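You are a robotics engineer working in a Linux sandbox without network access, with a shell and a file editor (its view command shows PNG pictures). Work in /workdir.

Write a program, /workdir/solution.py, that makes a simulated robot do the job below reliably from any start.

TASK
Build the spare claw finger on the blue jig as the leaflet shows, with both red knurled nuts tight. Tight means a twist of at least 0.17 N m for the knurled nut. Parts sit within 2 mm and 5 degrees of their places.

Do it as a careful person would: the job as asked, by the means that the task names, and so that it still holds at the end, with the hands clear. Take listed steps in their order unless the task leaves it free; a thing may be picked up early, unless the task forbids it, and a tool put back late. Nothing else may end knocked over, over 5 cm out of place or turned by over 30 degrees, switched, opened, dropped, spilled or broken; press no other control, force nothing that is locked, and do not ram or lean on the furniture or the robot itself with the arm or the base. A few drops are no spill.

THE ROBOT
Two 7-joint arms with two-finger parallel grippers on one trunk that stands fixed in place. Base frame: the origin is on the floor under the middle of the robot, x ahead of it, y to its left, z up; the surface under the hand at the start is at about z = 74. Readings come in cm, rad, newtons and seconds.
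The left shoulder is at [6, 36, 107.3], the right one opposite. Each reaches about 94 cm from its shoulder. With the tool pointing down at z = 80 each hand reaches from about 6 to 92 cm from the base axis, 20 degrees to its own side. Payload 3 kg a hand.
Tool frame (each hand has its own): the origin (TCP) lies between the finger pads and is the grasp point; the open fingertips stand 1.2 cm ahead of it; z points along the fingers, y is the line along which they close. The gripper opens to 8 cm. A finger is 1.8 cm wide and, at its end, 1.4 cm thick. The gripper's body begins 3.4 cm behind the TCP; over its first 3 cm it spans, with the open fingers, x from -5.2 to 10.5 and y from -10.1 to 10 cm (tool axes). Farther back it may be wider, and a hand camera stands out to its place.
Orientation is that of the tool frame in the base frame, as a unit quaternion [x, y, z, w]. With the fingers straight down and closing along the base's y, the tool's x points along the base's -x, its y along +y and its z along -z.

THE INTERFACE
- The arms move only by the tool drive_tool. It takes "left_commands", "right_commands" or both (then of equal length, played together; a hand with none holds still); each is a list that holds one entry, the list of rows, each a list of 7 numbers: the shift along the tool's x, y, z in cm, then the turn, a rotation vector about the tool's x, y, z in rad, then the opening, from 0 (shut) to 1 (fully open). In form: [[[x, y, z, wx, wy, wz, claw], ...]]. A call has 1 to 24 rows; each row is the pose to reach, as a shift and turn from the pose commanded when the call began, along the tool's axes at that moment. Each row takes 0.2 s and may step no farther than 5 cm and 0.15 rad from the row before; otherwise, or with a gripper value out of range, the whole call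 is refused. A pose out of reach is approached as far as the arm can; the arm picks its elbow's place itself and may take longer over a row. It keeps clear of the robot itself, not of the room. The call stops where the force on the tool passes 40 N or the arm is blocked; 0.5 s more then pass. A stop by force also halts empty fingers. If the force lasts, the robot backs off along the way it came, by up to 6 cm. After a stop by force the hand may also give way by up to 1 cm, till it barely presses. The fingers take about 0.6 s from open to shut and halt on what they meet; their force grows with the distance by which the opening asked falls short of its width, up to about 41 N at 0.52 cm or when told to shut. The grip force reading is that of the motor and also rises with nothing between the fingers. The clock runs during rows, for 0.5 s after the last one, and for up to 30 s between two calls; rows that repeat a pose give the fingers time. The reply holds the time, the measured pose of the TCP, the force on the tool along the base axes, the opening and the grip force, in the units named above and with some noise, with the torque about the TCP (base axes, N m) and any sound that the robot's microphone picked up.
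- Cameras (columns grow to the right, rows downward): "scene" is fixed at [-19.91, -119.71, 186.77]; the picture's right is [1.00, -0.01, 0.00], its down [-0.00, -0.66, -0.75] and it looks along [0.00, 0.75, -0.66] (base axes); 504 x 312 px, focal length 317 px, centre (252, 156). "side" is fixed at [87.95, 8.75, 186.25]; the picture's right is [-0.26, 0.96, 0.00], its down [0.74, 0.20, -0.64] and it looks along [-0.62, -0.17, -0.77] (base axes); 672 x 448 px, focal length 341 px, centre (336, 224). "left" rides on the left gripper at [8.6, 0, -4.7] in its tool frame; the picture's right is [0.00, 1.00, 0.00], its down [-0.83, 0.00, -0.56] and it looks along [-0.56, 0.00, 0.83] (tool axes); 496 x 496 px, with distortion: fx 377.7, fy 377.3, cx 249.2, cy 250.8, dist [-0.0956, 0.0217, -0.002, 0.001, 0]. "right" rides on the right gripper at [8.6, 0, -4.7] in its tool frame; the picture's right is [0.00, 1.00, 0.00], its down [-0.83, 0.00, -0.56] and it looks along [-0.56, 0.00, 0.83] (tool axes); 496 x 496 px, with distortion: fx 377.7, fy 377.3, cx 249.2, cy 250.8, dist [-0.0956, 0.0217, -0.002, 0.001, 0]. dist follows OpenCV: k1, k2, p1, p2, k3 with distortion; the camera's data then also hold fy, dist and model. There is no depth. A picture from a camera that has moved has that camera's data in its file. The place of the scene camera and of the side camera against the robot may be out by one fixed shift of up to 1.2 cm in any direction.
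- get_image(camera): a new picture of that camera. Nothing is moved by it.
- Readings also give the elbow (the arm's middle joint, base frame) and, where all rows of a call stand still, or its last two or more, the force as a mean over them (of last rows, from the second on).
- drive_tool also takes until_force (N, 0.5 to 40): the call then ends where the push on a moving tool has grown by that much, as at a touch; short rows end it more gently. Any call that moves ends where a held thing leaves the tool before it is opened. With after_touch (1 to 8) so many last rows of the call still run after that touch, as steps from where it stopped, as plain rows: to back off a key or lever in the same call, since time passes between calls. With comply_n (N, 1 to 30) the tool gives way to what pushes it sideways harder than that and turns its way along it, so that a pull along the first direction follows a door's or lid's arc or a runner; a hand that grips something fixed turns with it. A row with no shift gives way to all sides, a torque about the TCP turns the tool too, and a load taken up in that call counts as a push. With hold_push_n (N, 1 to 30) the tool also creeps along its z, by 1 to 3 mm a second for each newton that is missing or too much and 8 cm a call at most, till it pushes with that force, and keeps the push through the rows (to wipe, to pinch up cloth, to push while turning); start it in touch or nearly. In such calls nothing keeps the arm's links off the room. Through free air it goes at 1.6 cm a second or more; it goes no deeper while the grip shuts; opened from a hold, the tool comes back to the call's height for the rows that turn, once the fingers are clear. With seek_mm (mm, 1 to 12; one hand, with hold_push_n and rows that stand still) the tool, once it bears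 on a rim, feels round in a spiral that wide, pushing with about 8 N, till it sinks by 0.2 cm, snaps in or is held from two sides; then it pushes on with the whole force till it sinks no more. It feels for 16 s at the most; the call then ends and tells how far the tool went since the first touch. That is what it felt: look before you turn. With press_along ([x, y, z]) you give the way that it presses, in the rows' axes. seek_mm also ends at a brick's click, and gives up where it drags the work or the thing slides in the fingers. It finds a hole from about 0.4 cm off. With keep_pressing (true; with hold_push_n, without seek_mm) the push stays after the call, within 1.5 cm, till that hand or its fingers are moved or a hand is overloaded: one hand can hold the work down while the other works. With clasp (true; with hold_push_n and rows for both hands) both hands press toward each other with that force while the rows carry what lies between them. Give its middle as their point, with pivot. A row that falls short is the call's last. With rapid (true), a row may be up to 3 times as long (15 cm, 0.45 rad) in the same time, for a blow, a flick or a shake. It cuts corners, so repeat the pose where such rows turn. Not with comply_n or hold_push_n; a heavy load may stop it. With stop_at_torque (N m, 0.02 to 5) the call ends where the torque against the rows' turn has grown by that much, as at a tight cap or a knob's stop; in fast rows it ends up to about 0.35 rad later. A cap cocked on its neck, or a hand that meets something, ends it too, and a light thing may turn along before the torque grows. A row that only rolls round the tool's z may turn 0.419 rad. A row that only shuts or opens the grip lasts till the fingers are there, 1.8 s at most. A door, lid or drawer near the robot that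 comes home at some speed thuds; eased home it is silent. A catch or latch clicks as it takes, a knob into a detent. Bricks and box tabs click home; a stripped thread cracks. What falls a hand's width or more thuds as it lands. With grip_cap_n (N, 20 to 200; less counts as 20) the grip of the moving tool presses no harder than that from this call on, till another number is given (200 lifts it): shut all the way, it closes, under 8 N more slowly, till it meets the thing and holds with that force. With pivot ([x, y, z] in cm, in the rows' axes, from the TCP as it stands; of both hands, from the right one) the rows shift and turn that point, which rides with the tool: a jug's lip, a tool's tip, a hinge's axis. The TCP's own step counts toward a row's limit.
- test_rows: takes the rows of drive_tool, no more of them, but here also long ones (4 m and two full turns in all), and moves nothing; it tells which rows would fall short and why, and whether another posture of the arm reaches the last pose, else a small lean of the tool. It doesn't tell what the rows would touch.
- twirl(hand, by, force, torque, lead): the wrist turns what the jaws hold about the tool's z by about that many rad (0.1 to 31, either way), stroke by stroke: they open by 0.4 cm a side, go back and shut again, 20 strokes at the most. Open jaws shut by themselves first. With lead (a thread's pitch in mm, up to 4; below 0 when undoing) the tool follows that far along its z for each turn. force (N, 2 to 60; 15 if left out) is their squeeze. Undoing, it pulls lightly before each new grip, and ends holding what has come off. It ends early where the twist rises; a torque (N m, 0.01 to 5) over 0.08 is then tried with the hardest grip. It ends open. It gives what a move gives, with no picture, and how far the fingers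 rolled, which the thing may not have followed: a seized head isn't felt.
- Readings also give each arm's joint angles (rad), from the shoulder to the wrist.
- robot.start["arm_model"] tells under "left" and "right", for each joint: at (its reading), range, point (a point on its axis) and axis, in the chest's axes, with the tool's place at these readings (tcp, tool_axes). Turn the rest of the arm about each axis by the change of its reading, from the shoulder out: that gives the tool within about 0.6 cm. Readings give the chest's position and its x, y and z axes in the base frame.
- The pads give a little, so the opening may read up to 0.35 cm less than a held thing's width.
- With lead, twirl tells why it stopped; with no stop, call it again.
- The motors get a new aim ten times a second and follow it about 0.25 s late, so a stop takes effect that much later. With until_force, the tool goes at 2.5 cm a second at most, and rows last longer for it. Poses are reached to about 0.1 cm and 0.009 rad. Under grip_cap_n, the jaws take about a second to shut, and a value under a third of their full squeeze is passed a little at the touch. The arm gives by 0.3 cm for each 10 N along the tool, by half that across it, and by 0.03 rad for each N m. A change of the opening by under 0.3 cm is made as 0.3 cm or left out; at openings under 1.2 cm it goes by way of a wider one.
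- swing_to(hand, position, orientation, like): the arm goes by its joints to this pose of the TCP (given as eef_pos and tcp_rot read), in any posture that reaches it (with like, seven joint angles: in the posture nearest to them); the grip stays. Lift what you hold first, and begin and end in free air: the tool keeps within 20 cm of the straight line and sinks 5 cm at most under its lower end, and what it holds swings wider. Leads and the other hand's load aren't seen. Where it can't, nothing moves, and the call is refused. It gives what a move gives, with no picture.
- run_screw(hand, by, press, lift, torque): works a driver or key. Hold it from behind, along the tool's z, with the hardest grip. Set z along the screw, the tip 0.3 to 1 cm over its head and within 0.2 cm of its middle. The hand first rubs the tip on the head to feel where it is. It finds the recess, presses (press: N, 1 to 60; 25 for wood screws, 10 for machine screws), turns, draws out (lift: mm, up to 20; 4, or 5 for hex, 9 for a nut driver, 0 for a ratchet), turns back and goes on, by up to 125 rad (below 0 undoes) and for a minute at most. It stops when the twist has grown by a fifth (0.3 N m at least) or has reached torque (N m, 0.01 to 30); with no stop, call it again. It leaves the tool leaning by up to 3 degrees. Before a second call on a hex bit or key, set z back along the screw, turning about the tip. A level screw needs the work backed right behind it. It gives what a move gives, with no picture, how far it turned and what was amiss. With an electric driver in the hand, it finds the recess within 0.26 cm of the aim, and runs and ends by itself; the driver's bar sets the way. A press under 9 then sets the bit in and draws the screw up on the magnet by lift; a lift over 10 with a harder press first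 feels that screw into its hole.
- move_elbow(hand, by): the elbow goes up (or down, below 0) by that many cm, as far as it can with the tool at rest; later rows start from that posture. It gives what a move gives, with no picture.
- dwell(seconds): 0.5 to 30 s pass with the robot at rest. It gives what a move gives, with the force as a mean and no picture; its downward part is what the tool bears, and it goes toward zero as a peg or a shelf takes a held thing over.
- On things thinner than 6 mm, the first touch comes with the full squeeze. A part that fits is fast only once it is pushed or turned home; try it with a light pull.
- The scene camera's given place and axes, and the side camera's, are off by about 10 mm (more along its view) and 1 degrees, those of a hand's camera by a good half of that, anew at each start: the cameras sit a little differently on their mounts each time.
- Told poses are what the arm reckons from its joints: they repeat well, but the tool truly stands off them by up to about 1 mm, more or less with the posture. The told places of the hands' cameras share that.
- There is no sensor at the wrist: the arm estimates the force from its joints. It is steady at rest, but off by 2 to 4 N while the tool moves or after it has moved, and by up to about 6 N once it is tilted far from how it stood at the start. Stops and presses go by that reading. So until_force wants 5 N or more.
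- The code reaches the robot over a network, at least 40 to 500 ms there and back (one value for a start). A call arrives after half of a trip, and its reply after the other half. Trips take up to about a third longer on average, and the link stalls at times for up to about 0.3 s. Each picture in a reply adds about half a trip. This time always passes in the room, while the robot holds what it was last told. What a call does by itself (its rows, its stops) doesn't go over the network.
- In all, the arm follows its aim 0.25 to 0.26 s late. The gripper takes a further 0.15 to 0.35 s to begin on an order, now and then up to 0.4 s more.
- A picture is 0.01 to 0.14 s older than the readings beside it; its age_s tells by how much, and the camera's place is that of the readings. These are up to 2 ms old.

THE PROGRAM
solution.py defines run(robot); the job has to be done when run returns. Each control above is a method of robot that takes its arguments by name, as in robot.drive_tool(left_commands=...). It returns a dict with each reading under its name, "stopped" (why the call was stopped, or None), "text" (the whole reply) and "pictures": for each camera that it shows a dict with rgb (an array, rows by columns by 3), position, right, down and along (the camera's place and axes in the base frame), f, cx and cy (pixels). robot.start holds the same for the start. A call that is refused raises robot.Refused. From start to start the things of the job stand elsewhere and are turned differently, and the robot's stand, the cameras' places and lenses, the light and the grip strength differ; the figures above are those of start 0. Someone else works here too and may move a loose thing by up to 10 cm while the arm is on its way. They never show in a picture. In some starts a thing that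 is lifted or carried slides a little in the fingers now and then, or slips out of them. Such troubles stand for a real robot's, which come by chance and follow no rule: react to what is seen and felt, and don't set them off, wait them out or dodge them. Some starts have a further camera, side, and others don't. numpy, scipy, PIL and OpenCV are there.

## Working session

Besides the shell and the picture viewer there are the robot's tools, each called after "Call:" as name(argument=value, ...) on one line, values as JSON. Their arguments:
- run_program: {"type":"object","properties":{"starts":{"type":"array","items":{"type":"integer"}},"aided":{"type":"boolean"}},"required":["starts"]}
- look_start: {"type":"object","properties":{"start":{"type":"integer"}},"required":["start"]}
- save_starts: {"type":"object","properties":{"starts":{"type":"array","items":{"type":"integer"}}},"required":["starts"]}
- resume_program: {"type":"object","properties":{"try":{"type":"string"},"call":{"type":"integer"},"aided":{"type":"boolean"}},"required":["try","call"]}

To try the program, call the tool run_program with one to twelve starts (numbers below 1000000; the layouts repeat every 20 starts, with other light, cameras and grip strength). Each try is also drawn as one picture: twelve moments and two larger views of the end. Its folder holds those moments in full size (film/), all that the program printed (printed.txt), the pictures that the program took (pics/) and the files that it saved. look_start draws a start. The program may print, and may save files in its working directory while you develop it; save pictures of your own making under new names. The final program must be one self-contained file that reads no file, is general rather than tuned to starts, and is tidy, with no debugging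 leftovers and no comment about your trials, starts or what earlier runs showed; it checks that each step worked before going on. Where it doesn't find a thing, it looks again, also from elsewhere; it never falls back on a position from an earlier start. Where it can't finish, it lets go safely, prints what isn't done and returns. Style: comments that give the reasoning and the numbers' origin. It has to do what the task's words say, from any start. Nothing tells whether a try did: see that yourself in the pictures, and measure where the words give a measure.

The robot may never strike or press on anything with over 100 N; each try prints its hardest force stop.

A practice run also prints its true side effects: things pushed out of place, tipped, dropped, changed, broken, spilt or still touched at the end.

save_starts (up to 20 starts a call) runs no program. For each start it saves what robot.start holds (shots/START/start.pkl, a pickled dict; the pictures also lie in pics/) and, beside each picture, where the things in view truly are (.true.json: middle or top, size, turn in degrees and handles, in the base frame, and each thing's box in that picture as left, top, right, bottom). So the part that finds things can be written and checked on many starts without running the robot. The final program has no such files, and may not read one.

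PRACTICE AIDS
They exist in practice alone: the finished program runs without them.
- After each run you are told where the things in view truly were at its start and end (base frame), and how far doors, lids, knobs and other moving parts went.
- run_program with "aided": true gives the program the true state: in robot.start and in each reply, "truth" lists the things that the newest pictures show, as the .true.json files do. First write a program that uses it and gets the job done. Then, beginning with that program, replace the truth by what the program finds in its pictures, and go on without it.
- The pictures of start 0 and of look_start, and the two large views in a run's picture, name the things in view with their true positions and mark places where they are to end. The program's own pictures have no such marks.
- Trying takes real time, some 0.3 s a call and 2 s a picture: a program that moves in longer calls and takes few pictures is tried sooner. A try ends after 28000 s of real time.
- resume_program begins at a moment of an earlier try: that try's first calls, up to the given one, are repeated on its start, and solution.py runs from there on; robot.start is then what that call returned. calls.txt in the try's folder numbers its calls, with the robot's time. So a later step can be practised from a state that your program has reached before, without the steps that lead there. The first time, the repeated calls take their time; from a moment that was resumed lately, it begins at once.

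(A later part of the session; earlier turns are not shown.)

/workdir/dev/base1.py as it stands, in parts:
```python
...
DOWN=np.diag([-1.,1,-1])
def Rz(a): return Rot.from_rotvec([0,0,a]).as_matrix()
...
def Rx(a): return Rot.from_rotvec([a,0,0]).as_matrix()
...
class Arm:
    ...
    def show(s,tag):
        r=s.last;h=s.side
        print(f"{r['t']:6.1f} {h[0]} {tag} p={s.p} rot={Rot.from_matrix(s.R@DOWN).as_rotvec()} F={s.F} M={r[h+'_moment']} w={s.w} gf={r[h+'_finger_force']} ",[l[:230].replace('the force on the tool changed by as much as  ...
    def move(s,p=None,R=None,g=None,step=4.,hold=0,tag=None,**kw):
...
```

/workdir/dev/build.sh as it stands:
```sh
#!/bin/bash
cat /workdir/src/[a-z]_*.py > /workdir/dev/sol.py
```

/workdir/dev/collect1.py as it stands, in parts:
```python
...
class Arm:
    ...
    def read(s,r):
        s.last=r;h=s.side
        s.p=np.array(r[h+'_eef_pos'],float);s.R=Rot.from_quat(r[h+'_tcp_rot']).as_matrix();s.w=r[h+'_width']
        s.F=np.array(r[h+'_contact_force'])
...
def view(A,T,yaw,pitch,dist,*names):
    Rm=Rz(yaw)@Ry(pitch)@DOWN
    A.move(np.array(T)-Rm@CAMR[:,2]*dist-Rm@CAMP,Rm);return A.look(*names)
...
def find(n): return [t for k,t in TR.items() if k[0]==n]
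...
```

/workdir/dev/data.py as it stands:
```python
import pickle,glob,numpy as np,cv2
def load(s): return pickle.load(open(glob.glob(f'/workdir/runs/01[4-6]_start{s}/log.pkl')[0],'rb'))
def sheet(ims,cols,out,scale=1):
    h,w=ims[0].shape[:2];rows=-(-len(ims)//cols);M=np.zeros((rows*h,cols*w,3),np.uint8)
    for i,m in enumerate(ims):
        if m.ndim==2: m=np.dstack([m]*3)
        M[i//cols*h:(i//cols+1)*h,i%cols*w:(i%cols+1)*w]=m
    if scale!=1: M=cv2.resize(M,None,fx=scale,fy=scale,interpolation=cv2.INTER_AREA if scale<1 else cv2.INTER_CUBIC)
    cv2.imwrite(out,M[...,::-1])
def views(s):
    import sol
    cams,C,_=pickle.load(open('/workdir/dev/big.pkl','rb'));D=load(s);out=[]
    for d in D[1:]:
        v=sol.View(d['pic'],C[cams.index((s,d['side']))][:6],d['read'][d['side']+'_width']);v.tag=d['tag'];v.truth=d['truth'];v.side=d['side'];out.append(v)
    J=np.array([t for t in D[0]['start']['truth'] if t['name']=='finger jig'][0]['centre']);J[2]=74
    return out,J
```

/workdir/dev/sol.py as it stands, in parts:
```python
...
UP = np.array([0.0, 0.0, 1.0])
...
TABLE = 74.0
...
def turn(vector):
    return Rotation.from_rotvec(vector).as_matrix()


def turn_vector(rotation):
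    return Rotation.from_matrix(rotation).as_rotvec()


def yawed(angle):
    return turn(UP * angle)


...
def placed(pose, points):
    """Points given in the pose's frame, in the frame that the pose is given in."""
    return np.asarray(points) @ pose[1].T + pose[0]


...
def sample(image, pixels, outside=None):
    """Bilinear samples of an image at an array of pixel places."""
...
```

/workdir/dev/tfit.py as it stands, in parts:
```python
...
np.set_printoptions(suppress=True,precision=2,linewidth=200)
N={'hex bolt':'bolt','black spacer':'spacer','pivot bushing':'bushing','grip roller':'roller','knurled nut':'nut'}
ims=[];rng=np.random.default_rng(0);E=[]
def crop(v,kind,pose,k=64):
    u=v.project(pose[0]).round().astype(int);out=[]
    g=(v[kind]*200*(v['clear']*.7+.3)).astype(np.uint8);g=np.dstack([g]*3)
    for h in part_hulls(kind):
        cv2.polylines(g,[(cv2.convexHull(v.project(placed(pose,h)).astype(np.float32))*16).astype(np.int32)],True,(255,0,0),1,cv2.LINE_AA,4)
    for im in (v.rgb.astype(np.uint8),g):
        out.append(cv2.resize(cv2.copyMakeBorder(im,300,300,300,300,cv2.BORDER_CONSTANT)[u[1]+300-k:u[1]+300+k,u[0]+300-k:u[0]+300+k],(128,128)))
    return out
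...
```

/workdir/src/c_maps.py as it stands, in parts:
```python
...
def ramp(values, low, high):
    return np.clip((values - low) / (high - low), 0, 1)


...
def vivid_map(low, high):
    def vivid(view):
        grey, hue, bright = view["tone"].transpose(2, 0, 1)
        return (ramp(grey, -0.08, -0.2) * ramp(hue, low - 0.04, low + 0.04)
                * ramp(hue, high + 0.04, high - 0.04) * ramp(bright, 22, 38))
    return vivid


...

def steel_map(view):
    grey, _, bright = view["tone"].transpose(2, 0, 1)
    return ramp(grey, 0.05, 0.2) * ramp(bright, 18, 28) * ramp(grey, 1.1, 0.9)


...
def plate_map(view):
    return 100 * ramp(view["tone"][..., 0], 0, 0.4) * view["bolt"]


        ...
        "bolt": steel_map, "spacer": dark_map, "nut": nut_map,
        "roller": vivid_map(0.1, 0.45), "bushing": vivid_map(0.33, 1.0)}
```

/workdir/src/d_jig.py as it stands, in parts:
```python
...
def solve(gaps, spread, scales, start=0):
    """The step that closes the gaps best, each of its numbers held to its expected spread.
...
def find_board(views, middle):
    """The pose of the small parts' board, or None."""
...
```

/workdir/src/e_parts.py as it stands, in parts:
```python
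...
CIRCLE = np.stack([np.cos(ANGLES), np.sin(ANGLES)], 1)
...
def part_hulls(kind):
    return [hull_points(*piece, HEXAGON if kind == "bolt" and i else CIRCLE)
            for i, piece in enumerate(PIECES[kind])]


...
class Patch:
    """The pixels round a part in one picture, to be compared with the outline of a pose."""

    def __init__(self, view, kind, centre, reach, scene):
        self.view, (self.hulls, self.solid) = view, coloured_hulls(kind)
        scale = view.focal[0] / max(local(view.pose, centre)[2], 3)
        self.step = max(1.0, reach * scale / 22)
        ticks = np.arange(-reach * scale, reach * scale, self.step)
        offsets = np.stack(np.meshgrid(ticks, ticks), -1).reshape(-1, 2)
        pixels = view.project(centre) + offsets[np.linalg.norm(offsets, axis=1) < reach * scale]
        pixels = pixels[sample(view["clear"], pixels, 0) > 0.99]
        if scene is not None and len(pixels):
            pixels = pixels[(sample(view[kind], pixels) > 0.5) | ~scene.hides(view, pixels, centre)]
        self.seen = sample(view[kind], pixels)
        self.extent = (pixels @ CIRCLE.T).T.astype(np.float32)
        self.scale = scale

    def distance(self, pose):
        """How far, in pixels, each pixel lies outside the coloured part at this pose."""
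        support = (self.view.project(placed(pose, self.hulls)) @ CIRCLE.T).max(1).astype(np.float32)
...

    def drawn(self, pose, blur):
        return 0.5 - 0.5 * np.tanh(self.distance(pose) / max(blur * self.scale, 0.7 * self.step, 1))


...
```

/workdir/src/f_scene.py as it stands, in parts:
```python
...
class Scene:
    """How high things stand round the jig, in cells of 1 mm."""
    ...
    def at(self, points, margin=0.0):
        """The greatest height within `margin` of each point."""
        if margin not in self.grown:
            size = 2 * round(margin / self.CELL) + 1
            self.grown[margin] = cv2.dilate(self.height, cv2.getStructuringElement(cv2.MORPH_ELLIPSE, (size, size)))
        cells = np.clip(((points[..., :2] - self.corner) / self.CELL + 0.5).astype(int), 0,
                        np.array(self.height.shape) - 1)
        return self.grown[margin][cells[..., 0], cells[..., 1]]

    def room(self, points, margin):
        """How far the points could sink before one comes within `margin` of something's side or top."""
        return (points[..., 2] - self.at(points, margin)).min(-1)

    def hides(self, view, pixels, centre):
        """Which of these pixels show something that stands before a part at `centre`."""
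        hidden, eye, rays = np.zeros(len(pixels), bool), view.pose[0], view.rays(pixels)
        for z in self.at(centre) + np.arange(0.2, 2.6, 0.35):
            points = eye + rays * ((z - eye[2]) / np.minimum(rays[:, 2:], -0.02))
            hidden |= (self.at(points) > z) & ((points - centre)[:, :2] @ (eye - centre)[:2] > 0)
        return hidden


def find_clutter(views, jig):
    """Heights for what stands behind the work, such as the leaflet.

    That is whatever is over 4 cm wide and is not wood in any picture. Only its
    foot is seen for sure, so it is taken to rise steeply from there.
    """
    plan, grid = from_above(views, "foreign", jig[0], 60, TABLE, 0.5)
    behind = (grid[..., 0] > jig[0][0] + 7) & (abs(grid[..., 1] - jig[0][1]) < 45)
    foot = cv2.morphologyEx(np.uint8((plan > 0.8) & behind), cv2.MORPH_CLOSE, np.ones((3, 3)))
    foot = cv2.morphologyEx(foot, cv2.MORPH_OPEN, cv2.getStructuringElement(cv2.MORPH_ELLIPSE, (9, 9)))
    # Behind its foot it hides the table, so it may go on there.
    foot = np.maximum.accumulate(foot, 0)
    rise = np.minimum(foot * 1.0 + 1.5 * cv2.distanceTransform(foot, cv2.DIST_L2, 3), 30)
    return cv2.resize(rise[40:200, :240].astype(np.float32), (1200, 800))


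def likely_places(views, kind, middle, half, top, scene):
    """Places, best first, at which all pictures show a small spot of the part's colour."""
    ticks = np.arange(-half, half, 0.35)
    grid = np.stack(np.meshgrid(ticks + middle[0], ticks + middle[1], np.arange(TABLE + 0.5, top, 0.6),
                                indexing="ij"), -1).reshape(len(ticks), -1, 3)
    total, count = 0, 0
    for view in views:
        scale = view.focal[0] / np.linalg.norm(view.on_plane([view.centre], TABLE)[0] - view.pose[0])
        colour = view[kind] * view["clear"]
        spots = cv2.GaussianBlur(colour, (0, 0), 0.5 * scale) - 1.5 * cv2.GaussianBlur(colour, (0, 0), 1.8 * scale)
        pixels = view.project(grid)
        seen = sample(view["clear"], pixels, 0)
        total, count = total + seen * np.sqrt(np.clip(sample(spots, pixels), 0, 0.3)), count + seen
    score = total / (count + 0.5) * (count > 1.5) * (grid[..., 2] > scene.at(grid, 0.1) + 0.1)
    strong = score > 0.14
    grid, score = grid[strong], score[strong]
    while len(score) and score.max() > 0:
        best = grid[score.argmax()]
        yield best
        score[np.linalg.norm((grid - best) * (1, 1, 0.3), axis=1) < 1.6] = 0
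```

View /workdir/pics/a.png

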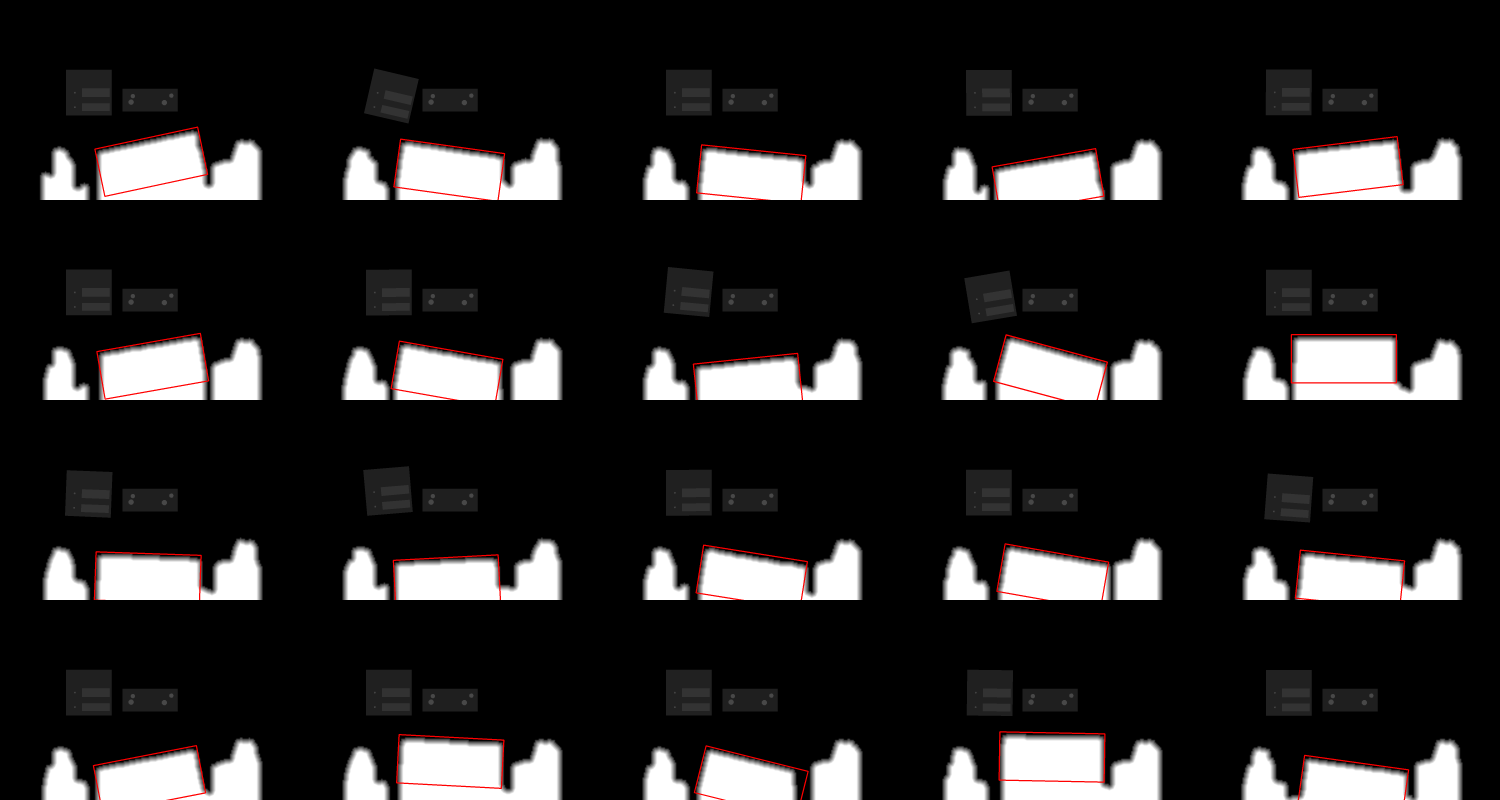

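```bash
cd /workdir/src; python - <<'E'
s=open('e_parts.py').read()
a=s.index('    def drawn(');
s=s[:a]+'''    def drawn(self, pose, blur=0, swell=0):
        soft = max(blur * self.scale, 0.7 * self.step, 0.8)
        return 0.5 - 0.5 * np.tanh((self.distance(pose) - swell) / soft)


def agreement(patches, pose, swell=0):
    """Overlap of drawn and seen outlines over their union, counted to 4 mm round the part."""
    both = either = 0
    for patch in patches:
        near = patch.distance(pose) < 0.4 * patch.scale
        drawn, seen = patch.drawn(pose, 0, swell)[near], patch.seen[near]
        both, either = both + np.minimum(drawn, seen).sum(), either + np.maximum(drawn, seen).sum()
    return float(both / (either + 20))


def shifted(pose, step, frame):
    """The pose after a shift and a turn that are given in the axes `frame`."""
    return pose[0] + frame @ step[:3], turn(frame @ step[3:6]) @ pose[1]


def fit_outline(patches, pose, spread, blurs, frame=np.eye(3)):
    """(agreement, pose) for the pose near the given one that suits the patches best.

    Coarse blurs come first. A blurred camera swells or shrinks all outlines by
    up to a pixel; that is fitted too, or it would be taken for a tilt.
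    """
    x, spread = np.zeros(7), np.r_[spread, 0.15]
    for blur in blurs:
        def gaps(x):
            moved = shifted(pose, x, frame)
            return np.concatenate([patch.drawn(moved, blur, x[6]) - patch.seen for patch in patches])

        x = solve(gaps, spread, [0.8], x)
    return agreement(patches, shifted(pose, x, frame), x[6]), shifted(pose, x, frame)


def pointing(axis):
    """A rotation whose z is the axis: the shortest swing from straight up."""
    swing = np.cross(UP, axis)
    size = np.linalg.norm(swing)
    return turn((swing / size if size > 1e-6 else np.array([1.0, 0, 0])) * np.arctan2(size, axis[2]))


def first_axes(kind):
    """Directions to start a fit from. Only bolts and nuts have two different ends."""
    leaning = [np.r_[np.sin(0.8) * d, np.cos(0.8)] for d in CIRCLE[::6]]
    lying = [np.r_[d, 0] for d in CIRCLE[::3]]
    if kind == "bolt":
        return [UP] + lying
    return [UP] + leaning + (lying[::2] + [-UP] if kind == "nut" else lying[:4])


def fit_part(kind, views, centre, scene):
    """(agreement, pose) of the part near `centre`; the agreement is 0 where it could not lie so."""
    corners = np.concatenate(part_hulls(kind))
    size = np.linalg.norm(corners, axis=1).max()
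    patches = [Patch(view, kind, centre, size + 1.2, scene) for view in views]
    tries = [fit_outline(patches, (centre, pointing(axis)), [1, 1, 1, 0.4, 0.4, 0.4], [0.25, 0.15, 0.08, 0.05])
             for axis in first_axes(kind)]
    tries.sort(key=lambda found: -found[0])
    patches = [Patch(view, kind, tries[0][1][0], size + 0.5, scene) for view in views]
    tries = [fit_outline(patches, pose, [0.5, 0.5, 0.5, 0.3, 0.3, 0.3], [0.05, 0, 0, 0]) for _, pose in tries[:3]]
    score, pose = max(tries, key=lambda found: found[0])
    sunk = scene.at(placed(pose, corners * 0.6)) - placed(pose, corners * 0.6)[:, 2]
    return score * (sunk.mean() < -0.1), pose
'''
s=s.replace("if scene is not None and len(pixels):","if scene and len(pixels):")
open('e_parts.py','w').write(s)
s=open('f_scene.py').read()
s=s.replace("foot = np.maximum.accumulate(foot, 0)","foot = cv2.dilate(np.maximum.accumulate(foot, 0), np.ones((3, 3)))")
s=s.replace("(grid[..., 2] > scene.at(grid, 0.1) + 0.1)","(grid[..., 2] > scene.at(grid) + 0.1)\n    score *= scene.at(grid, 1.5) < TABLE + 3.5")
s+='''

# The least agreement that counts as a find. Steel mirrors the wood, so a bolt shows only in part.
ENOUGH = {"nut": 0.6, "roller": 0.6, "bushing": 0.55, "spacer": 0.55, "bolt": 0.4}


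def find_parts(views, wanted, middle, half, scene, known=()):
    """Up to wanted[kind] loose parts of each kind, as (kind, pose), none of them where a `known` one is.

    The clearest colours come first, since a roller may also pass for a bushing.
    """
    parts = list(known)

    def free(centre):
        return all(np.linalg.norm(centre - pose[0]) > 1.1 for _, pose in parts)

    for kind in ENOUGH:
        missing = wanted.get(kind, 0)
        places = likely_places(views, kind, middle, half, TABLE + 4.2, scene) if missing else ()
        for _, centre in zip(range(missing + 6), filter(free, places)):
            score, pose = fit_part(kind, views, centre, scene)
            if score > ENOUGH[kind] and free(pose[0]):
                parts.append((kind, pose))
                missing -= 1
                if not missing:
                    break
    return parts[len(known):]
'''
open('f_scene.py','w').write(s)
E
cd ../dev; ./build.sh; cat > tsurvey.py <<'E'
from tfit import *
rs={}
for s in range(20+int(sys.argv[1]),40,2):
    V,J=views(s);jig=(J,np.eye(3));S=[v for v in V if v.tag=='survey'];t0=time.time()
    TT={(t['name'],tuple(t['centre'])):t for v in S for t in v.truth}.values()
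    b=find_board(S,J+[-2,-26,0])
    cl=find_clutter([v for v in V if v.tag in('survey','cal','plates')],jig);sc=Scene(jig,b,cl)
    P=find_parts(S,dict(bolt=2,nut=2,spacer=2,roller=1,bushing=1),J+[-2,-24,0],24,sc);o=f'{s} {time.time()-t0:.0f}s n={len(P)} '
    rs[s]=[b,cl,P,[]]
    def tl(kind,pose,tt):
        tilt=np.degrees(np.arccos(pose[1][2,2]))
        return (min(tilt,180-tilt),min(tt,180-tt)) if kind not in('nut','bolt') else (tilt,tt)
    for kind,pose in P:
        t=min([t for t in TT if N.get(t['name'])==kind],key=lambda t:np.linalg.norm(t['centre']-pose[0]));d=np.linalg.norm(t['centre']-pose[0])
        a,tt=tl(kind,pose,t['tilt'])
        if d>.4 or abs(a-tt)>15: o+=f'[{kind} d={d:.1f} {tt}->{a:.0f}] '
        c=[v for v in V if v.tag=='close %s %s'%(t['name'],t['centre'])]
        if c and any(u['centre']==t['centre'] for u in c[1].truth):
            g,p2=fit_part(kind,c+S[1:2],pose[0],sc);a,tt=tl(kind,p2,t['tilt']);e=p2[0]-t['centre']
            rs[s][3].append((kind,g,e,a,tt,p2))
            if abs(e).max()>.2 or abs(a-tt)>8: o+=f'<{kind} {e} {tt}->{a:.0f}> '
    print(o)
pickle.dump(rs,open(f'/tmp/rs{sys.argv[1]}.pkl','wb'))
E
cat > tsurvey2.py <<'E'
import pickle,numpy as np
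np.set_printoptions(suppress=True,precision=2)
rs={**pickle.load(open('/tmp/rs0.pkl','rb')),**pickle.load(open('/tmp/rs1.pkl','rb'))}
for kind in('bolt','spacer','roller','bushing','nut'):
    E=np.array([[x[1],*x[2],x[3]-x[4]] for r in rs.values() for x in r[3] if x[0]==kind])
    print(kind,len(E),'min',E[:,0].min().round(2),'median',np.median(E,0),'mad',1.5*np.median(abs(E-np.median(E,0)),0))
E
python tsurvey.py 0 > o1 & python tsurvey.py 1 > o2; wait; cat o1 o2; python tsurvey2.py
```

```text
20 7s n=8 
22 6s n=8 
24 5s n=8 [bushing d=12.1 53->63] <bushing [-7.43  9.14  0.23] 53->67> [bolt d=1.1 94->90] <bolt [0.83 0.03 0.03] 94->100> 
26 6s n=8 
28 5s n=8 [nut d=0.2 180->20] 
30 6s n=8 [nut d=0.4 180->5] 
32 7s n=8 
34 6s n=8 [bolt d=15.1 0->2] <bolt [14.66 -3.55  0.74] 0->88> 
36 7s n=8 [roller d=0.1 0->27] [bolt d=8.8 0->89] <bolt [ 8.34  3.31 -1.18] 0->81> 
38 7s n=8 [nut d=0.4 180->13] [nut d=0.1 0->15] 
21 6s n=8 [roller d=0.3 25->75] 
23 7s n=8 [bolt d=13.9 94->93] <bolt [7.52 4.96 6.52] 94->86> [bolt d=0.5 94->85] <bolt [-0.15  0.05  0.07] 94->82> 
25 5s n=8 [bolt d=13.7 0->102] <bolt [13.44  3.99  0.14] 0->84> 
27 5s n=8 [bushing d=18.6 90->75] <bushing [-8.88 15.73  2.  ] 90->79> 
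29 6s n=8 [bushing d=1.0 0->41] [bolt d=14.3 0->91] <bolt [13.3   5.34 -1.04] 0->84> 
31 9s n=8 [bolt d=0.7 94->93] <bolt [-0.13 -0.39  0.13] 94->86> [bolt d=0.9 77->84] <bolt [ 0.18 -0.55 -0.32] 77->89> 
33 6s n=8 [roller d=0.3 25->78] 
35 6s n=8 [bolt d=0.5 94->79] [bolt d=24.4 0->93] <bolt [23.02  3.32  1.16] 0->86> 
37 8s n=8 [bolt d=17.1 0->5] <bolt [16.14 -3.11  2.23] 0->88> 
39 6s n=8 
bolt 40 min 0.49 median [0.69 0.02 0.04 0.06 0.89] mad [0.04 0.08 0.07 0.05 0.78]
spacer 40 min 0.8 median [ 0.87 -0.    0.    0.03  2.12] mad [0.02 0.04 0.03 0.02 0.81]
roller 19 min 0.86 median [ 0.9  -0.    0.02  0.04  1.48] mad [0.01 0.03 0.04 0.04 0.94]
bushing 19 min 0.0 median [ 0.85  0.01  0.03 -0.03  0.95] mad [0.03 0.04 0.03 0.04 0.8 ]
nut 40 min 0.85 median [ 0.91  0.01 -0.    0.05  1.72] mad [0.01 0.05 0.06 0.05 1.38]
```

```bash
cd /workdir/dev; cat > dbg.py <<'E'
from tfit import *
rs={**pickle.load(open('/tmp/rs0.pkl','rb')),**pickle.load(open('/tmp/rs1.pkl','rb'))};ims=[]
for s,kind in ((24,'bushing'),(27,'bushing'),(29,'bushing'),(34,'bolt'),(36,'bolt'),(23,'bolt'),(25,'bolt'),(29,'bolt'),(35,'bolt'),(37,'bolt'),(31,'bolt'),(24,'bolt')):
    V,J=views(s);S=[v for v in V if v.tag=='survey'];TT=[t for v in S for t in v.truth if N.get(t['name'])==kind]
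    pose=max([p for k,p in rs[s][2] if k==kind],key=lambda p:min(np.linalg.norm(p[0]-t['centre']) for t in TT))
    sc=Scene((J,np.eye(3)),*rs[s][:2])
    print(s,kind,pose[0]-J,round(fit_part(kind,S,pose[0],sc)[0],2),'true',[round(fit_part(kind,S,np.array(c),sc)[0],2) for c in {tuple(t['centre']) for t in TT}])
    for v in S[:3]:
        try: ims+=crop(v,kind,pose,40)
        except: ims+=[ims[0]*0]*2
sheet(ims,12,'/workdir/pics/a.png')
E
python dbg.py
```

```text
24 bushing [-0.55 -8.26  1.43] 0.58 true [np.float64(0.88)]
27 bushing [-0.49 -8.18  1.48] 0.0 true [np.float64(0.9)]
29 bushing [-11.94 -29.84   1.56] 0.76 true [np.float64(0.76)]
34 bolt [ 20.17 -19.29   3.  ] 0.69 true [np.float64(0.6), np.float64(0.75)]
36 bolt [ 14.21 -18.89   2.01] 0.71 true [np.float64(0.63), np.float64(0.66)]
23 bolt [ 20.81 -13.96   4.51] 0.62 true [np.float64(0.7), np.float64(0.73)]
25 bolt [ 19.96 -19.69   2.32] 0.71 true [np.float64(0.57), np.float64(0.67)]
29 bolt [ 13.81 -21.55   2.02] 0.71 true [np.float64(0.74), np.float64(0.62)]
35 bolt [ 21.24 -10.73   3.79] 0.66 true [np.float64(0.61), np.float64(0.68)]
37 bolt [ 18.94 -17.35   2.59] 0.66 true [np.float64(0.73), np.float64(0.57)]
31 bolt [  4.36 -13.47   0.77] 0.57 true [np.float64(0.67), np.float64(0.64)]
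24 bolt [-13.47 -18.93   0.69] 0.64 true [np.float64(0.69), np.float64(0.71)]
```

View /workdir/pics/a.png

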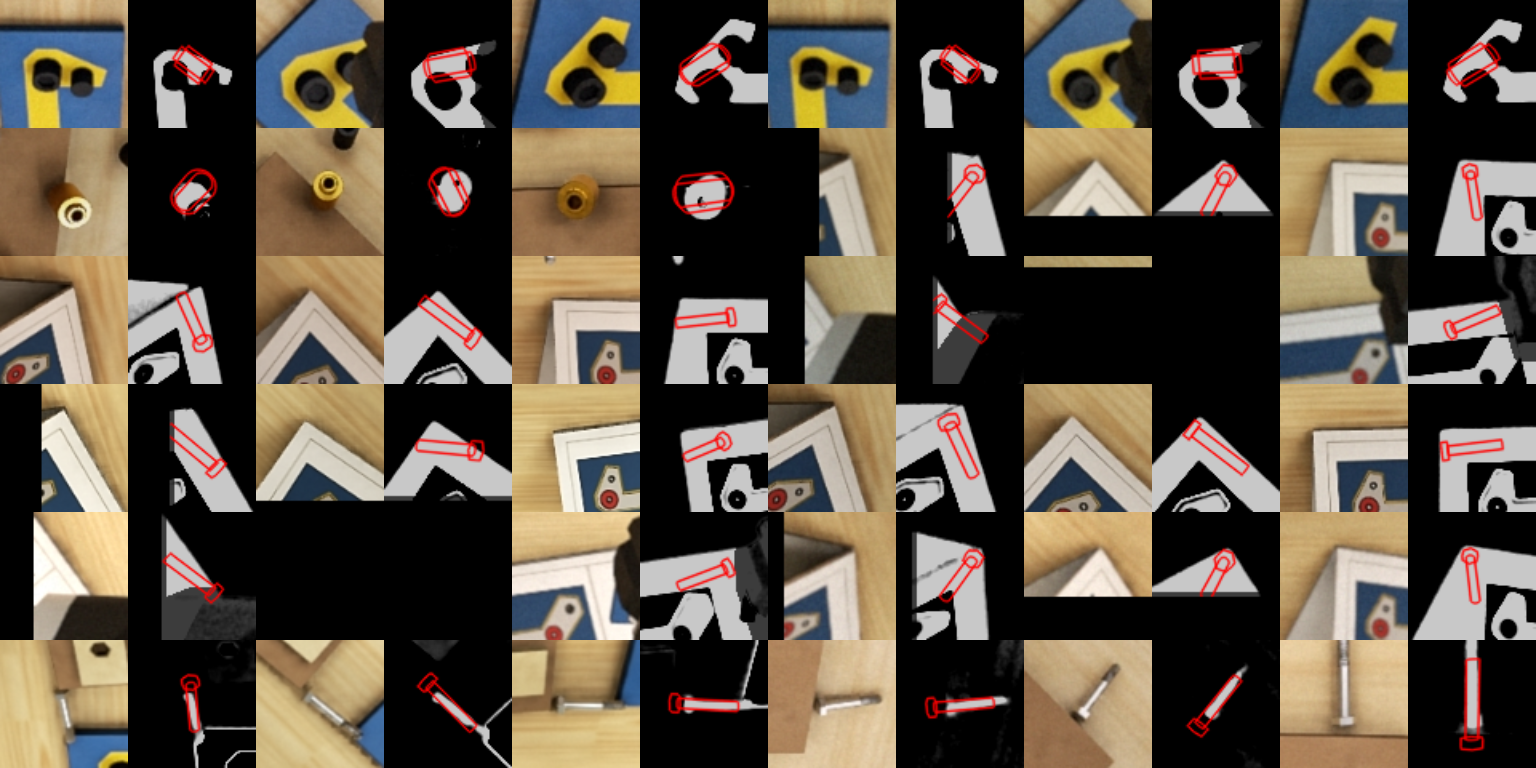

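```bash
cd /workdir/src; python - <<'E'
s=open('e_parts.py').read()
s=s.replace('''        return 0.5 - 0.5 * np.tanh((self.distance(pose) - swell) / soft)
''','''        return 0.5 - 0.5 * np.tanh((self.distance(pose) - np.tanh(swell)) / soft)

    def gaps(self, pose, blur, swell):
        gaps = self.drawn(pose, blur, swell) - self.seen
        return np.where(gaps > 0, self.shown * gaps, gaps)
''')
s=s.replace("        self.scale = scale\n","""        self.scale = scale
        # Metal mirrors the wood in places, so colour that is missing inside its outline counts less.
        self.shown = {"bolt": 0.45, "bushing": 0.7}.get(kind, 1)
""")
s=s.replace("patch.drawn(moved, blur, x[6]) - patch.seen for","patch.gaps(moved, blur, x[6]) for")
s=s.replace("np.r_[spread, 0.15]","np.r_[spread, 0.1]")
open('e_parts.py','w').write(s)
s=open('c_maps.py').read()
s=s.replace('''    return ramp(grey, 0.05, 0.2) * ramp(bright, 18, 28) * ramp(grey, 1.1, 0.9)
''','''    # Where the jig's blue blurs into wood or yellow, a grey seam arises.
    seam = cv2.dilate(np.uint8((grey > 0.9) & (bright > 25)), np.ones((7, 7)))
    return ramp(grey, 0.05, 0.2) * ramp(bright, 18, 28) * (1 - seam)
''')
s=s.replace('''    return 100 * ramp(view["tone"][..., 0], 0, 0.4) * view["bolt"]''','''    grey, _, bright = view["tone"].transpose(2, 0, 1)
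    return 100 * ramp(grey, 0.02, 0.3) * ramp(grey, 0.9, 0.6) * ramp(bright, 20, 45)''')
open('c_maps.py','w').write(s)
s=open('f_scene.py').read()
a=s.index("    for kind in ENOUGH:")
s=s[:a]+'''    for kind in filter(wanted.get, ENOUGH):
        places = filter(free, likely_places(views, kind, middle, half, TABLE + 4.2, scene))
        fits = [fit_part(kind, views, centre, scene) for _, centre in zip(range(2 * wanted[kind] + 3), places)]
        most = len(parts) + wanted[kind]
        for score, pose in sorted(fits, key=lambda found: -found[0]):
            if score > ENOUGH[kind] and free(pose[0]) and len(parts) < most:
                parts.append((kind, pose))
    return parts[len(known):]
'''
s=s.replace("scene.at(grid, 1.5) < TABLE + 3.5","scene.at(grid, 2.5) < TABLE + 3.5")
open('f_scene.py','w').write(s)
E
cd ../dev; ./build.sh; python tsurvey.py 0 > o1 & python tsurvey.py 1 > o2; wait; cat o1 o2; python tsurvey2.py
```

```text
20 19s n=8 
22 22s n=8 
24 23s n=8 <bolt [ 0.17 -0.04  0.17] 94->85> 
26 25s n=8 [bolt d=26.8 0->102] <bolt [  5.92 -25.78  -1.76] 0->90> 
28 22s n=8 [nut d=0.2 180->21] 
30 22s n=8 [nut d=0.4 180->3] 
32 22s n=8 <bushing [ 0.07  0.03 -0.04] 90->77> 
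34 22s n=8 [bushing d=16.2 0->65] <bushing [ 9.81 13.78 -2.07] 0->45> [bolt d=13.8 0->90] <bolt [14.21 -2.39  0.1 ] 0->92> 
36 23s n=8 [bolt d=22.8 0->90] <bolt [ 7.81 20.41 -0.72] 0->87> 
38 19s n=8 [nut d=0.4 180->12] 
21 19s n=8 
23 22s n=8 [bushing d=18.1 0->64] <bushing [12.26 12.21 -0.87] 0->52> [bolt d=14.3 94->91] <bolt [9.1  4.53 5.64] 94->78> 
25 21s n=8 <bolt [-0.08 -0.1   0.16] 94->71> 
27 24s n=8 
29 24s n=8 [bushing d=0.7 0->9] 
31 23s n=8 <bolt [ 0.05  0.11 -0.05] 77->90> 
33 19s n=8 [roller d=0.0 25->45] 
35 18s n=8 [bushing d=22.7 90->67] <bushing [16.02 16.6  -0.17] 90->39> [bolt d=0.1 94->74] [bolt d=24.5 0->79] <bolt [21.81  2.6   0.87] 0->76> 
37 24s n=8 
39 21s n=8 
bolt 40 min 0.5 median [0.68 0.01 0.03 0.09 0.63] mad [0.04 0.07 0.05 0.05 0.47]
spacer 40 min 0.8 median [0.86 0.01 0.   0.02 2.44] mad [0.03 0.04 0.03 0.03 1.06]
roller 19 min 0.86 median [ 0.9  -0.    0.02  0.03  1.4 ] mad [0.01 0.03 0.04 0.03 0.9 ]
bushing 19 min 0.0 median [ 0.86  0.01  0.03 -0.03  0.91] mad [0.04 0.05 0.05 0.05 1.23]
nut 40 min 0.85 median [ 0.91  0.01 -0.    0.04  1.67] mad [0.01 0.05 0.06 0.05 1.28]
```

```bash
cd /workdir/src; python - <<'E'
s=open('e_parts.py').read()
a=s.index("    sunk = scene.at(")
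s=s[:a]+'''    return score * scene.bears(placed(pose, corners)), pose
'''
open('e_parts.py','w').write(s)
s=open('f_scene.py').read()
s=s.replace('''    def hides(self''','''    def bears(self, corners):
        """Whether a part with these corners rests on something: neither sunk in it, nor afloat, nor in the clutter."""
        centre = corners.mean(0)
        core = centre + 0.55 * (corners - centre)
        return (np.mean(self.at(core) > core[:, 2]) < 0.15 and self.room(corners, 0.3) < 0.7
                and self.at(centre, 3.5) < TABLE + 7)

    def hides(self''')
s=s.replace("scene.at(grid, 2.5) < TABLE + 3.5","scene.at(grid, 3.5) < TABLE + 7")
open('f_scene.py','w').write(s)
E
cd ../dev; ./build.sh; python tsurvey.py 0 > o1 & python tsurvey.py 1 > o2; wait; cat o1 o2; python tsurvey2.py
```

```text
20 22s n=8 
22 23s n=8 
24 21s n=8 <bolt [ 0.17 -0.04  0.17] 94->85> 
26 20s n=8 [bolt d=26.8 0->102] <bolt [  5.92 -25.78  -1.76] 0->90> 
28 21s n=8 [nut d=0.2 180->21] 
30 22s n=7 
32 24s n=8 <bushing [ 0.07  0.03 -0.04] 90->77> 
34 18s n=8 
36 20s n=8 
38 21s n=7 
21 21s n=8 
23 22s n=8 [bushing d=18.1 0->64] <bushing [12.26 12.21 -0.87] 0->52> [bolt d=0.5 94->96] 
25 20s n=8 <bolt [-0.08 -0.1   0.16] 94->71> 
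27 23s n=8 
29 20s n=7 
31 20s n=8 <bolt [ 0.05  0.11 -0.05] 77->90> 
33 16s n=8 [roller d=0.0 25->45] 
35 22s n=8 [bolt d=0.6 94->103] 
37 21s n=8 
39 19s n=8 
bolt 40 min 0.0 median [0.68 0.01 0.04 0.08 0.6 ] mad [0.04 0.06 0.04 0.05 0.31]
spacer 40 min 0.8 median [0.86 0.01 0.   0.02 2.44] mad [0.03 0.04 0.03 0.03 1.06]
roller 19 min 0.86 median [ 0.9  -0.    0.02  0.03  1.4 ] mad [0.01 0.03 0.04 0.03 0.9 ]
bushing 18 min 0.61 median [ 0.86  0.01  0.02 -0.03  0.84] mad [0.04 0.05 0.04 0.04 1.08]
nut 38 min 0.85 median [ 0.91  0.01 -0.    0.04  1.79] mad [0.01 0.06 0.06 0.05 1.33]
```

```bash
cd /workdir/src; python - <<'E'
s=open('e_parts.py').read()
a=s.index("def fit_part(")
s=s[:a]+'''def fit_part(kind, views, centre, scene):
    """(score, pose) of the part near `centre`: the agreement, less where it could not rest so."""
    corners = np.concatenate(part_hulls(kind))
    size = np.linalg.norm(corners, axis=1).max()

    def ranked(patches, poses, blurs):
        fits = [fit_outline(patches, pose, [0.7, 0.7, 0.7, 0.4, 0.4, 0.4], blurs) for pose in poses]
        return sorted(((score * scene.bears(placed(pose, corners)), pose) for score, pose in fits),
                      key=lambda found: -found[0])

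    rough = ranked([Patch(view, kind, centre, size + 1.3, scene, 14) for view in views],
                   [(centre, pointing(axis)) for axis in first_axes(kind)], [0.25, 0.15, 0.08, 0.05])
    if rough[0][0] < 0.2:
        return rough[0]
    return ranked([Patch(view, kind, rough[0][1][0], size + 0.9, scene) for view in views],
                  [pose for _, pose in rough[:3]], [0.05, 0, 0, 0])[0]
'''
s=s.replace("centre, reach, scene):","centre, reach, scene, samples=26):").replace("reach * scale / 22","reach * scale / samples")
s=s.replace('pixels = pixels[sample(view["clear"], pixels, 0) > 0.99]','pixels = pixels[(sample(view["clear"], pixels, 0) > 0.99) & ~np.isnan(sample(view[kind], pixels))]')
s=s.replace("counted to 4 mm","counted to 8 mm").replace("< 0.4 * patch.scale","< 0.8 * patch.scale")
open('e_parts.py','w').write(s)
s=open('c_maps.py').read()
s=s.replace('''    # Where the jig's blue blurs into wood or yellow, a grey seam arises.
    seam = cv2.dilate(np.uint8((grey > 0.9) & (bright > 25)), np.ones((7, 7)))
    return ramp(grey, 0.05, 0.2) * ramp(bright, 18, 28) * (1 - seam)
''','''    # Where the jig's blue blurs into wood or yellow, a grey seam arises.
    seam = near_blue(view, 7) & (grey < 0.9)
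    return np.where(seam, np.nan, ramp(grey, 0.05, 0.2) * ramp(bright, 18, 28) * (grey < 0.9))
''')
s=s.replace('''def steel_map(view):''','''def near_blue(view, size):
    return cv2.dilate(np.uint8((view["tone"][..., 0] > 0.9) & (view["tone"][..., 2] > 25)), np.ones((size, size))) > 0


def brass_map(view):
    """Glints, and yellow that may be the jig's, tell nothing."""
    grey, hue, _ = view["tone"].transpose(2, 0, 1)
    unsure = (near_blue(view, 61) & (hue > 0.75) & (grey < 0)) | ((view.rgb[..., 1] > 240) & (hue > 0.75))
    return np.where(unsure, np.nan, vivid_map(0.33, 1.0)(view))


def steel_map(view):''')
s=s.replace('"bushing": vivid_map(0.33, 1.0)}','"bushing": brass_map}')
open('c_maps.py','w').write(s)
s=open('f_scene.py').read()
a=s.index("    def bears(");b=s.index("    def hides(")
s=s[:a]+'''    def bears(self, corners):
        """1 if a part with these corners rests on something, less if it is sunk in it, afloat or in the clutter."""
        misfit = max(-self.room(corners, -0.3), self.room(corners, 0.3), 0.2) - 0.2
        return float(self.at(corners[0], 3.5) < TABLE + 9) / (1 + (misfit / 0.7) ** 2)

'''+s[b:]
s=s.replace('''        """The greatest height within `margin` of each point."""
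        if margin not in self.grown:
            size = 2 * round(margin / self.CELL) + 1
            self.grown[margin] = cv2.dilate(self.height, cv2.getStructuringElement(cv2.MORPH_ELLIPSE, (size, size)))
''','''        """The greatest height within `margin` of each point; the least, for a margin below 0."""
        if margin not in self.grown:
            size = 2 * round(abs(margin) / self.CELL) + 1
            disc = cv2.getStructuringElement(cv2.MORPH_ELLIPSE if size < 20 else cv2.MORPH_RECT, (size, size))
            self.grown[margin] = (cv2.dilate if margin > 0 else cv2.erode)(self.height, disc)
''')
s=s.replace("scene.at(grid, 3.5) < TABLE + 7","scene.at(grid, 3.0) < TABLE + 9").replace("self.at(corners[0], 3.5) < TABLE + 9","self.at(corners.mean(0), 3.0) < TABLE + 9")
s=s.replace('colour = view[kind] * view["clear"]','colour = np.nan_to_num(view[kind]) * view["clear"]')
a=s.index("        places = filter(free");b=s.index("        most = len")
s=s[:a]+'''        places, fits = filter(free, likely_places(views, kind, middle, half, TABLE + 4.2, scene)), []
        for _, centre in zip(range(2 * wanted[kind] + 4), places):
            if all(np.linalg.norm(centre - pose[0]) > 1.8 or score < ENOUGH[kind] for score, pose in fits):
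                fits.append(fit_part(kind, views, centre, scene))
            if sum(score > ENOUGH[kind] + 0.2 for score, _ in fits) >= wanted[kind]:
                break
'''+s[b:]
open('f_scene.py','w').write(s)
E
cd ../dev; ./build.sh; python tsurvey.py 0 > o1 & python tsurvey.py 1 > o2; wait; cat o1 o2; python tsurvey2.py
```

```text
20 5s n=8 
22 5s n=8 
24 6s n=8 [bushing d=0.3 53->79] [bolt d=1.0 94->88] <bolt [ 0.33 -0.01  0.07] 94->96> 
26 6s n=8 
28 6s n=8 [nut d=0.2 180->17] 
30 5s n=8 
32 5s n=8 <bushing [ 0.06  0.03 -0.04] 90->77> 
34 6s n=8 
36 7s n=8 [roller d=0.0 0->23] 
38 8s n=8 [nut d=0.4 180->11] [roller d=0.1 0->90] 
21 4s n=8 [spacer d=0.1 90->72] 
23 7s n=8 [nut d=0.3 0->16] [bolt d=0.5 94->96] 
25 5s n=8 <bolt [0.01 0.1  0.15] 94->107> 
27 5s n=8 
29 7s n=8 [bushing d=0.9 0->67] 
31 5s n=8 <bolt [ 0.03  0.14 -0.  ] 77->87> [bolt d=0.4 94->88] 
33 6s n=8 [roller d=0.2 25->78] 
35 6s n=8 
37 7s n=8 
39 4s n=8 
bolt 40 min 0.53 median [0.68 0.   0.04 0.09 0.65] mad [0.04 0.05 0.04 0.05 0.39]
spacer 40 min 0.77 median [ 0.85  0.01 -0.    0.02  2.53] mad [0.04 0.04 0.03 0.03 1.16]
roller 19 min 0.85 median [ 0.9  -0.    0.02  0.04  1.38] mad [0.01 0.02 0.03 0.03 1.02]
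bushing 19 min 0.8 median [ 0.86  0.01  0.02 -0.04  0.6 ] mad [0.03 0.05 0.04 0.04 1.01]
nut 40 min 0.85 median [ 0.91  0.01 -0.    0.05  1.87] mad [0.01 0.05 0.07 0.05 1.92]
```

```bash
cd /workdir/src; cat >> e_parts.py <<'E'


def refine_part(kind, views, centre, scene):
    """As fit_part, for close views. What leans by under 10 degrees stands upright, since it would not stay so."""
    score, pose = fit_part(kind, views, centre, scene)
    if pose[1][2, 2] > np.cos(np.radians(10)):
        patches = [Patch(view, kind, pose[0], 2.6, scene, 45) for view in views]
        spins = (0, 0.35, 0.7) if kind == "bolt" else (0,)
        pose = max((fit_outline(patches, (pose[0], yawed(spin)), [0.3, 0.3, 0.3, 1e-4, 1e-4, 0.4], [0] * 5)
                    for spin in spins), key=lambda found: found[0])[1]
    return score, pose
E
cd ../dev; ./build.sh; cat > dbg.py <<'E'
from tfit import *
rs={**pickle.load(open('/tmp/rs0.pkl','rb')),**pickle.load(open('/tmp/rs1.pkl','rb'))};ims=[];E=[]
for s in range(20,40):
    V,J=views(s);sc=Scene((J,np.eye(3)),*rs[s][:2]);name='hex bolt'
    for tag in sorted({v.tag for v in V if v.tag.startswith('close '+name)}):
        c=[v for v in V if v.tag==tag];P=np.array(eval(tag[tag.index('['):]))
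        T=[t for t in c[1].truth if t['name']==name and np.linalg.norm(t['centre']-P)<.3]
        if not T or T[0]['tilt']>5: continue
        g,p=refine_part('bolt',c,P,sc);sp=np.degrees(turn_vector(p[1])[2])
        E.append((round((sp-T[0]['yaw']+30)%60-30),*(p[0]-P)));ims+=crop(c[0],'bolt',(p[0],p[1]),56)
E=np.array(E);print(E[:,0],E[:,1:].mean(0),E[:,1:].std(0));sheet(ims[:48],12,'/workdir/pics/a.png')
E
python dbg.py
```

```text
[ 20. -21. -24. -24.  29. -25.  27.  17.  19. -26.  21.  21. -24.  24.  27. -30.  30. -26. -14. -21.  29.  25.  29. -25. -28.  29. -21.  26.  30. -25.  25. -27. -27.] [-0.    0.02  0.09] [0.04 0.05 0.04]/workdir/dev/tfit.py:10: RuntimeWarning: invalid value encountered in cast
  g=(v[kind]*200*(v['clear']*.7+.3)).astype(np.uint8);g=np.dstack([g]*3)
```

```bash
cd /workdir; cat dev/base1.py > solution.py; cat >> solution.py <<'E'
def rows(A,poses): return [[[*map(float,A.R.T@(np.array(p)-A.p)),*map(float,Rot.from_matrix(A.R.T@R).as_rotvec()),1.] for p,R in poses]]
def test(A,poses,tag):
    try:
        r=A.r.test_rows(**{A.side+'_commands':rows(A,poses)});print(tag,{k:v for k,v in r.items() if k not in('pictures',)})
    except A.r.Refused as e: print(tag,'REFUSED',e)
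def run(robot):
    L=Arm(robot,'left');R=Arm(robot,'right')
    print([j['range'] for j in robot.start['arm_model']['right']['joints']] if 'joints' in robot.start['arm_model']['right'] else robot.start['arm_model']['right'])
    L.move([45,45,100],DOWN)
    test(R,[([54,0,88],Rz(np.radians(a))@DOWN) for a in range(0,241,30)],'240')
    test(R,[([54,0,88],Rz(np.radians(a))@DOWN) for a in range(0,301,30)],'300')
    test(R,[([120,0,88],DOWN)],'far')
    for x in (45,52):
      for yaw in (90,0,180):
        test(R,[(R.p+(np.array([x,2,95])-R.p)*t,Rx(t*np.pi/2)@Rz(t*np.radians(yaw))@DOWN) for t in np.linspace(.1,1,10)],'face R %d %d'%(x,yaw))
    R.move([45,-45,100],DOWN)
    for yaw in (-90,0,-180):
        test(L,[(L.p+(np.array([45,4,95])-L.p)*t,Rx(-t*np.pi/2)@Rz(t*np.radians(yaw))@DOWN) for t in np.linspace(.1,1,10)],'face L %d'%yaw)
    R.move([54,-10,95],Rz(-1)@DOWN,tag='a')
    try:
        R.read(robot.drive_tool(right_commands=[[[0,0,0,0,0,-.41*i,1] for i in range(1,12)]]));R.show('long unwrapped')
    except robot.Refused as e: print(e)
    try:
        R.read(robot.drive_tool(right_commands=[[[0,0,0,0,0,(.41*i+np.pi)%(2*np.pi)-np.pi,1] for i in range(1,12)]]));R.show('long wrapped')
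    except robot.Refused as e: print(e)
E
```

```text
(no output)
```

Call:
run_program(starts=[36])

```text
start 36: the program ran to its end; ended at 13 s after 17 calls; force stops 0; side effects: none; picture: runs/017_start36/film.png
truly, at the start (base frame, cm): hex bolt middle [59.4, -14.6, 77.1], turned -117.0 degrees; finger plate middle [43.0, 31.2, 76.3], turned -88.0 degrees; black spacer middle [61.3, -28.0, 75.0], turned -94.0 degrees; hex bolt middle [57.1, -22.1, 77.1], turned 171.0 degrees; finger plate middle [51.4, 31.4, 76.3], turned -88.0 degrees; pivot bushing middle [58.2, -5.7, 74.8], turned -180.0 degrees; grip roller middle [47.5, -12.1, 76.4], turned 159.0 degrees; bolt board middle [50.5, -17.5, 75.1], turned -90.0 degrees; finger jig middle [53.5, 7.0, 75.2], turned -90.0 degrees; plate board middle [47.3, 30.9, 75.0], turned -88.0 degrees; claw finger leaflet middle [78.1, 7.1, 87.3], turned -93.0 degrees; towel middle [81.2, -26.3, 76.4], its own corners [[86.3, -27.1, 74.1], [89.2, -19.0, 76.4], [85.7, -19.7, 76.6], [70.8, -32.6, 74.1]], 22% lying open
truly, at the end (base frame, cm): hex bolt middle [59.4, -14.6, 77.1], turned -117.0 degrees; finger plate middle [43.0, 31.2, 76.3], turned -88.0 degrees; black spacer middle [61.3, -28.0, 75.0], turned -94.0 degrees; hex bolt middle [57.1, -22.1, 77.1], turned 171.0 degrees; finger plate middle [51.4, 31.4, 76.3], turned -88.0 degrees; black spacer middle [45.3, -28.6, 75.0], turned -1.0 degrees; pivot bushing middle [58.2, -5.7, 74.8], turned -180.0 degrees; grip roller middle [47.5, -12.1, 76.4], turned 159.0 degrees; knurled nut middle [43.0, -8.9, 75.8], turned -166.0 degrees; knurled nut middle [43.5, -16.9, 75.8], turned -18.0 degrees; bolt board middle [50.5, -17.5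, 75.1], turned -90.0 degrees; finger jig middle [53.5, 7.0, 75.2], turned -90.0 degrees; plate board middle [47.3, 30.9, 75.0], turned -88.0 degrees; folded team t-shirt middle [48.9, 62.7, 77.1], turned -89.0 degrees; folded team t-shirt middle [49.8, 63.2, 75.0], turned -91.0 degrees; claw finger leaflet middle [78.1, 7.1, 87.3], turned -93.0 degrees
.0003], [-0.0003, -0.0004, -1.0]], 'slides': [False, False, False, False, False, False, False], 'tcp': [56.4, -26.4, -8.31], 'tool_axes': [[-1.0, -0.0014, 0.0003], [-0.0014, 1.0, -0.0004], [-0.0003, -0.0004, -1.0]]}
240 {'stopped': None, 'text': 'right hand would fall short: row 8, 9 (row 8: joint 7 at its end (1 is at the shoulder); short by 0.0 cm and 0.454 rad; another posture of the arm reaches the last pose)', 'right hand would fall short': 'row 8, 9 (row 8: joint 7 at its end (1 is at the shoulder); short by 0.0 cm and 0.454 rad; another posture of the arm reaches the last pose)'}
300 {'stopped': None, 'text': 'right hand would fall short: row 8, 9 (row 8: joint 7 at its end (1 is at the shoulder); short by 0.0 cm and 0.454 rad; another posture of the arm reaches the last pose)', 'right hand would fall short': 'row 8, 9 (row 8: joint 7 at its end (1 is at the shoulder); short by 0.0 cm and 0.454 rad; another posture of the arm reaches the last pose)'}
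far {'stopped': None, 'text': 'right hand would fall short: row 1 (row 1: the arm is stretched; short by 39.9 cm and 0.0 rad; no clear posture reaches the last pose from here)', 'right hand would fall short': 'row 1 (row 1: the arm is stretched; short by 39.9 cm and 0.0 rad; no clear posture reaches the last pose from here)'}
face R 45 90 {'stopped': None, 'text': 'every row is in reach', 'every row is in reach': ''}
face R 45 0 {'stopped': None, 'text': 'every row is in reach', 'every row is in reach': ''}
face R 45 180 {'stopped': None, 'text': 'every row is in reach', 'every row is in reach': ''}
face R 52 90 {'stopped': None, 'text': 'every row is in reach', 'every row is in reach': ''}
face R 52 0 {'stopped': None, 'text': 'every row is in reach', 'every row is in reach': ''}
face R 52 180 {'stopped': None, 'text': 'every row is in reach', 'every row is in reach': ''}
face L -90 {'stopped': None, 'text': 'every row is in reach', 'every row is in reach': ''}
face L 0 {'stopped': None, 'text': 'every row is in reach', 'every row is in reach': ''}
face L -180 {'stopped': None, 'text': 'every row is in reach', 'every row is in reach': ''}
   7.3 r a p=[54.09 -9.96 94.91] rot=[-0.008  0.    -1.003] F=[-0.8 -0.7  1.3] M=[0.06, -0.2, 0.04] w=8.0 gf=0.1  
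  10.0 r long unwrapped p=[54.14 -9.94 94.9 ] rot=[-0.    -0.006 -2.765] F=[-0.7  0.1  0.3] M=[-0.05, -0.08, 0.07] w=8.0 gf=0.1  
  12.8 r long wrapped p=[54.16 -9.99 94.87] rot=[-0.002  0.    -1.011] F=[ 0.9 -0.8  0.8] M=[0.2, 0.17, 0.19] w=8.0 gf=0.1
```

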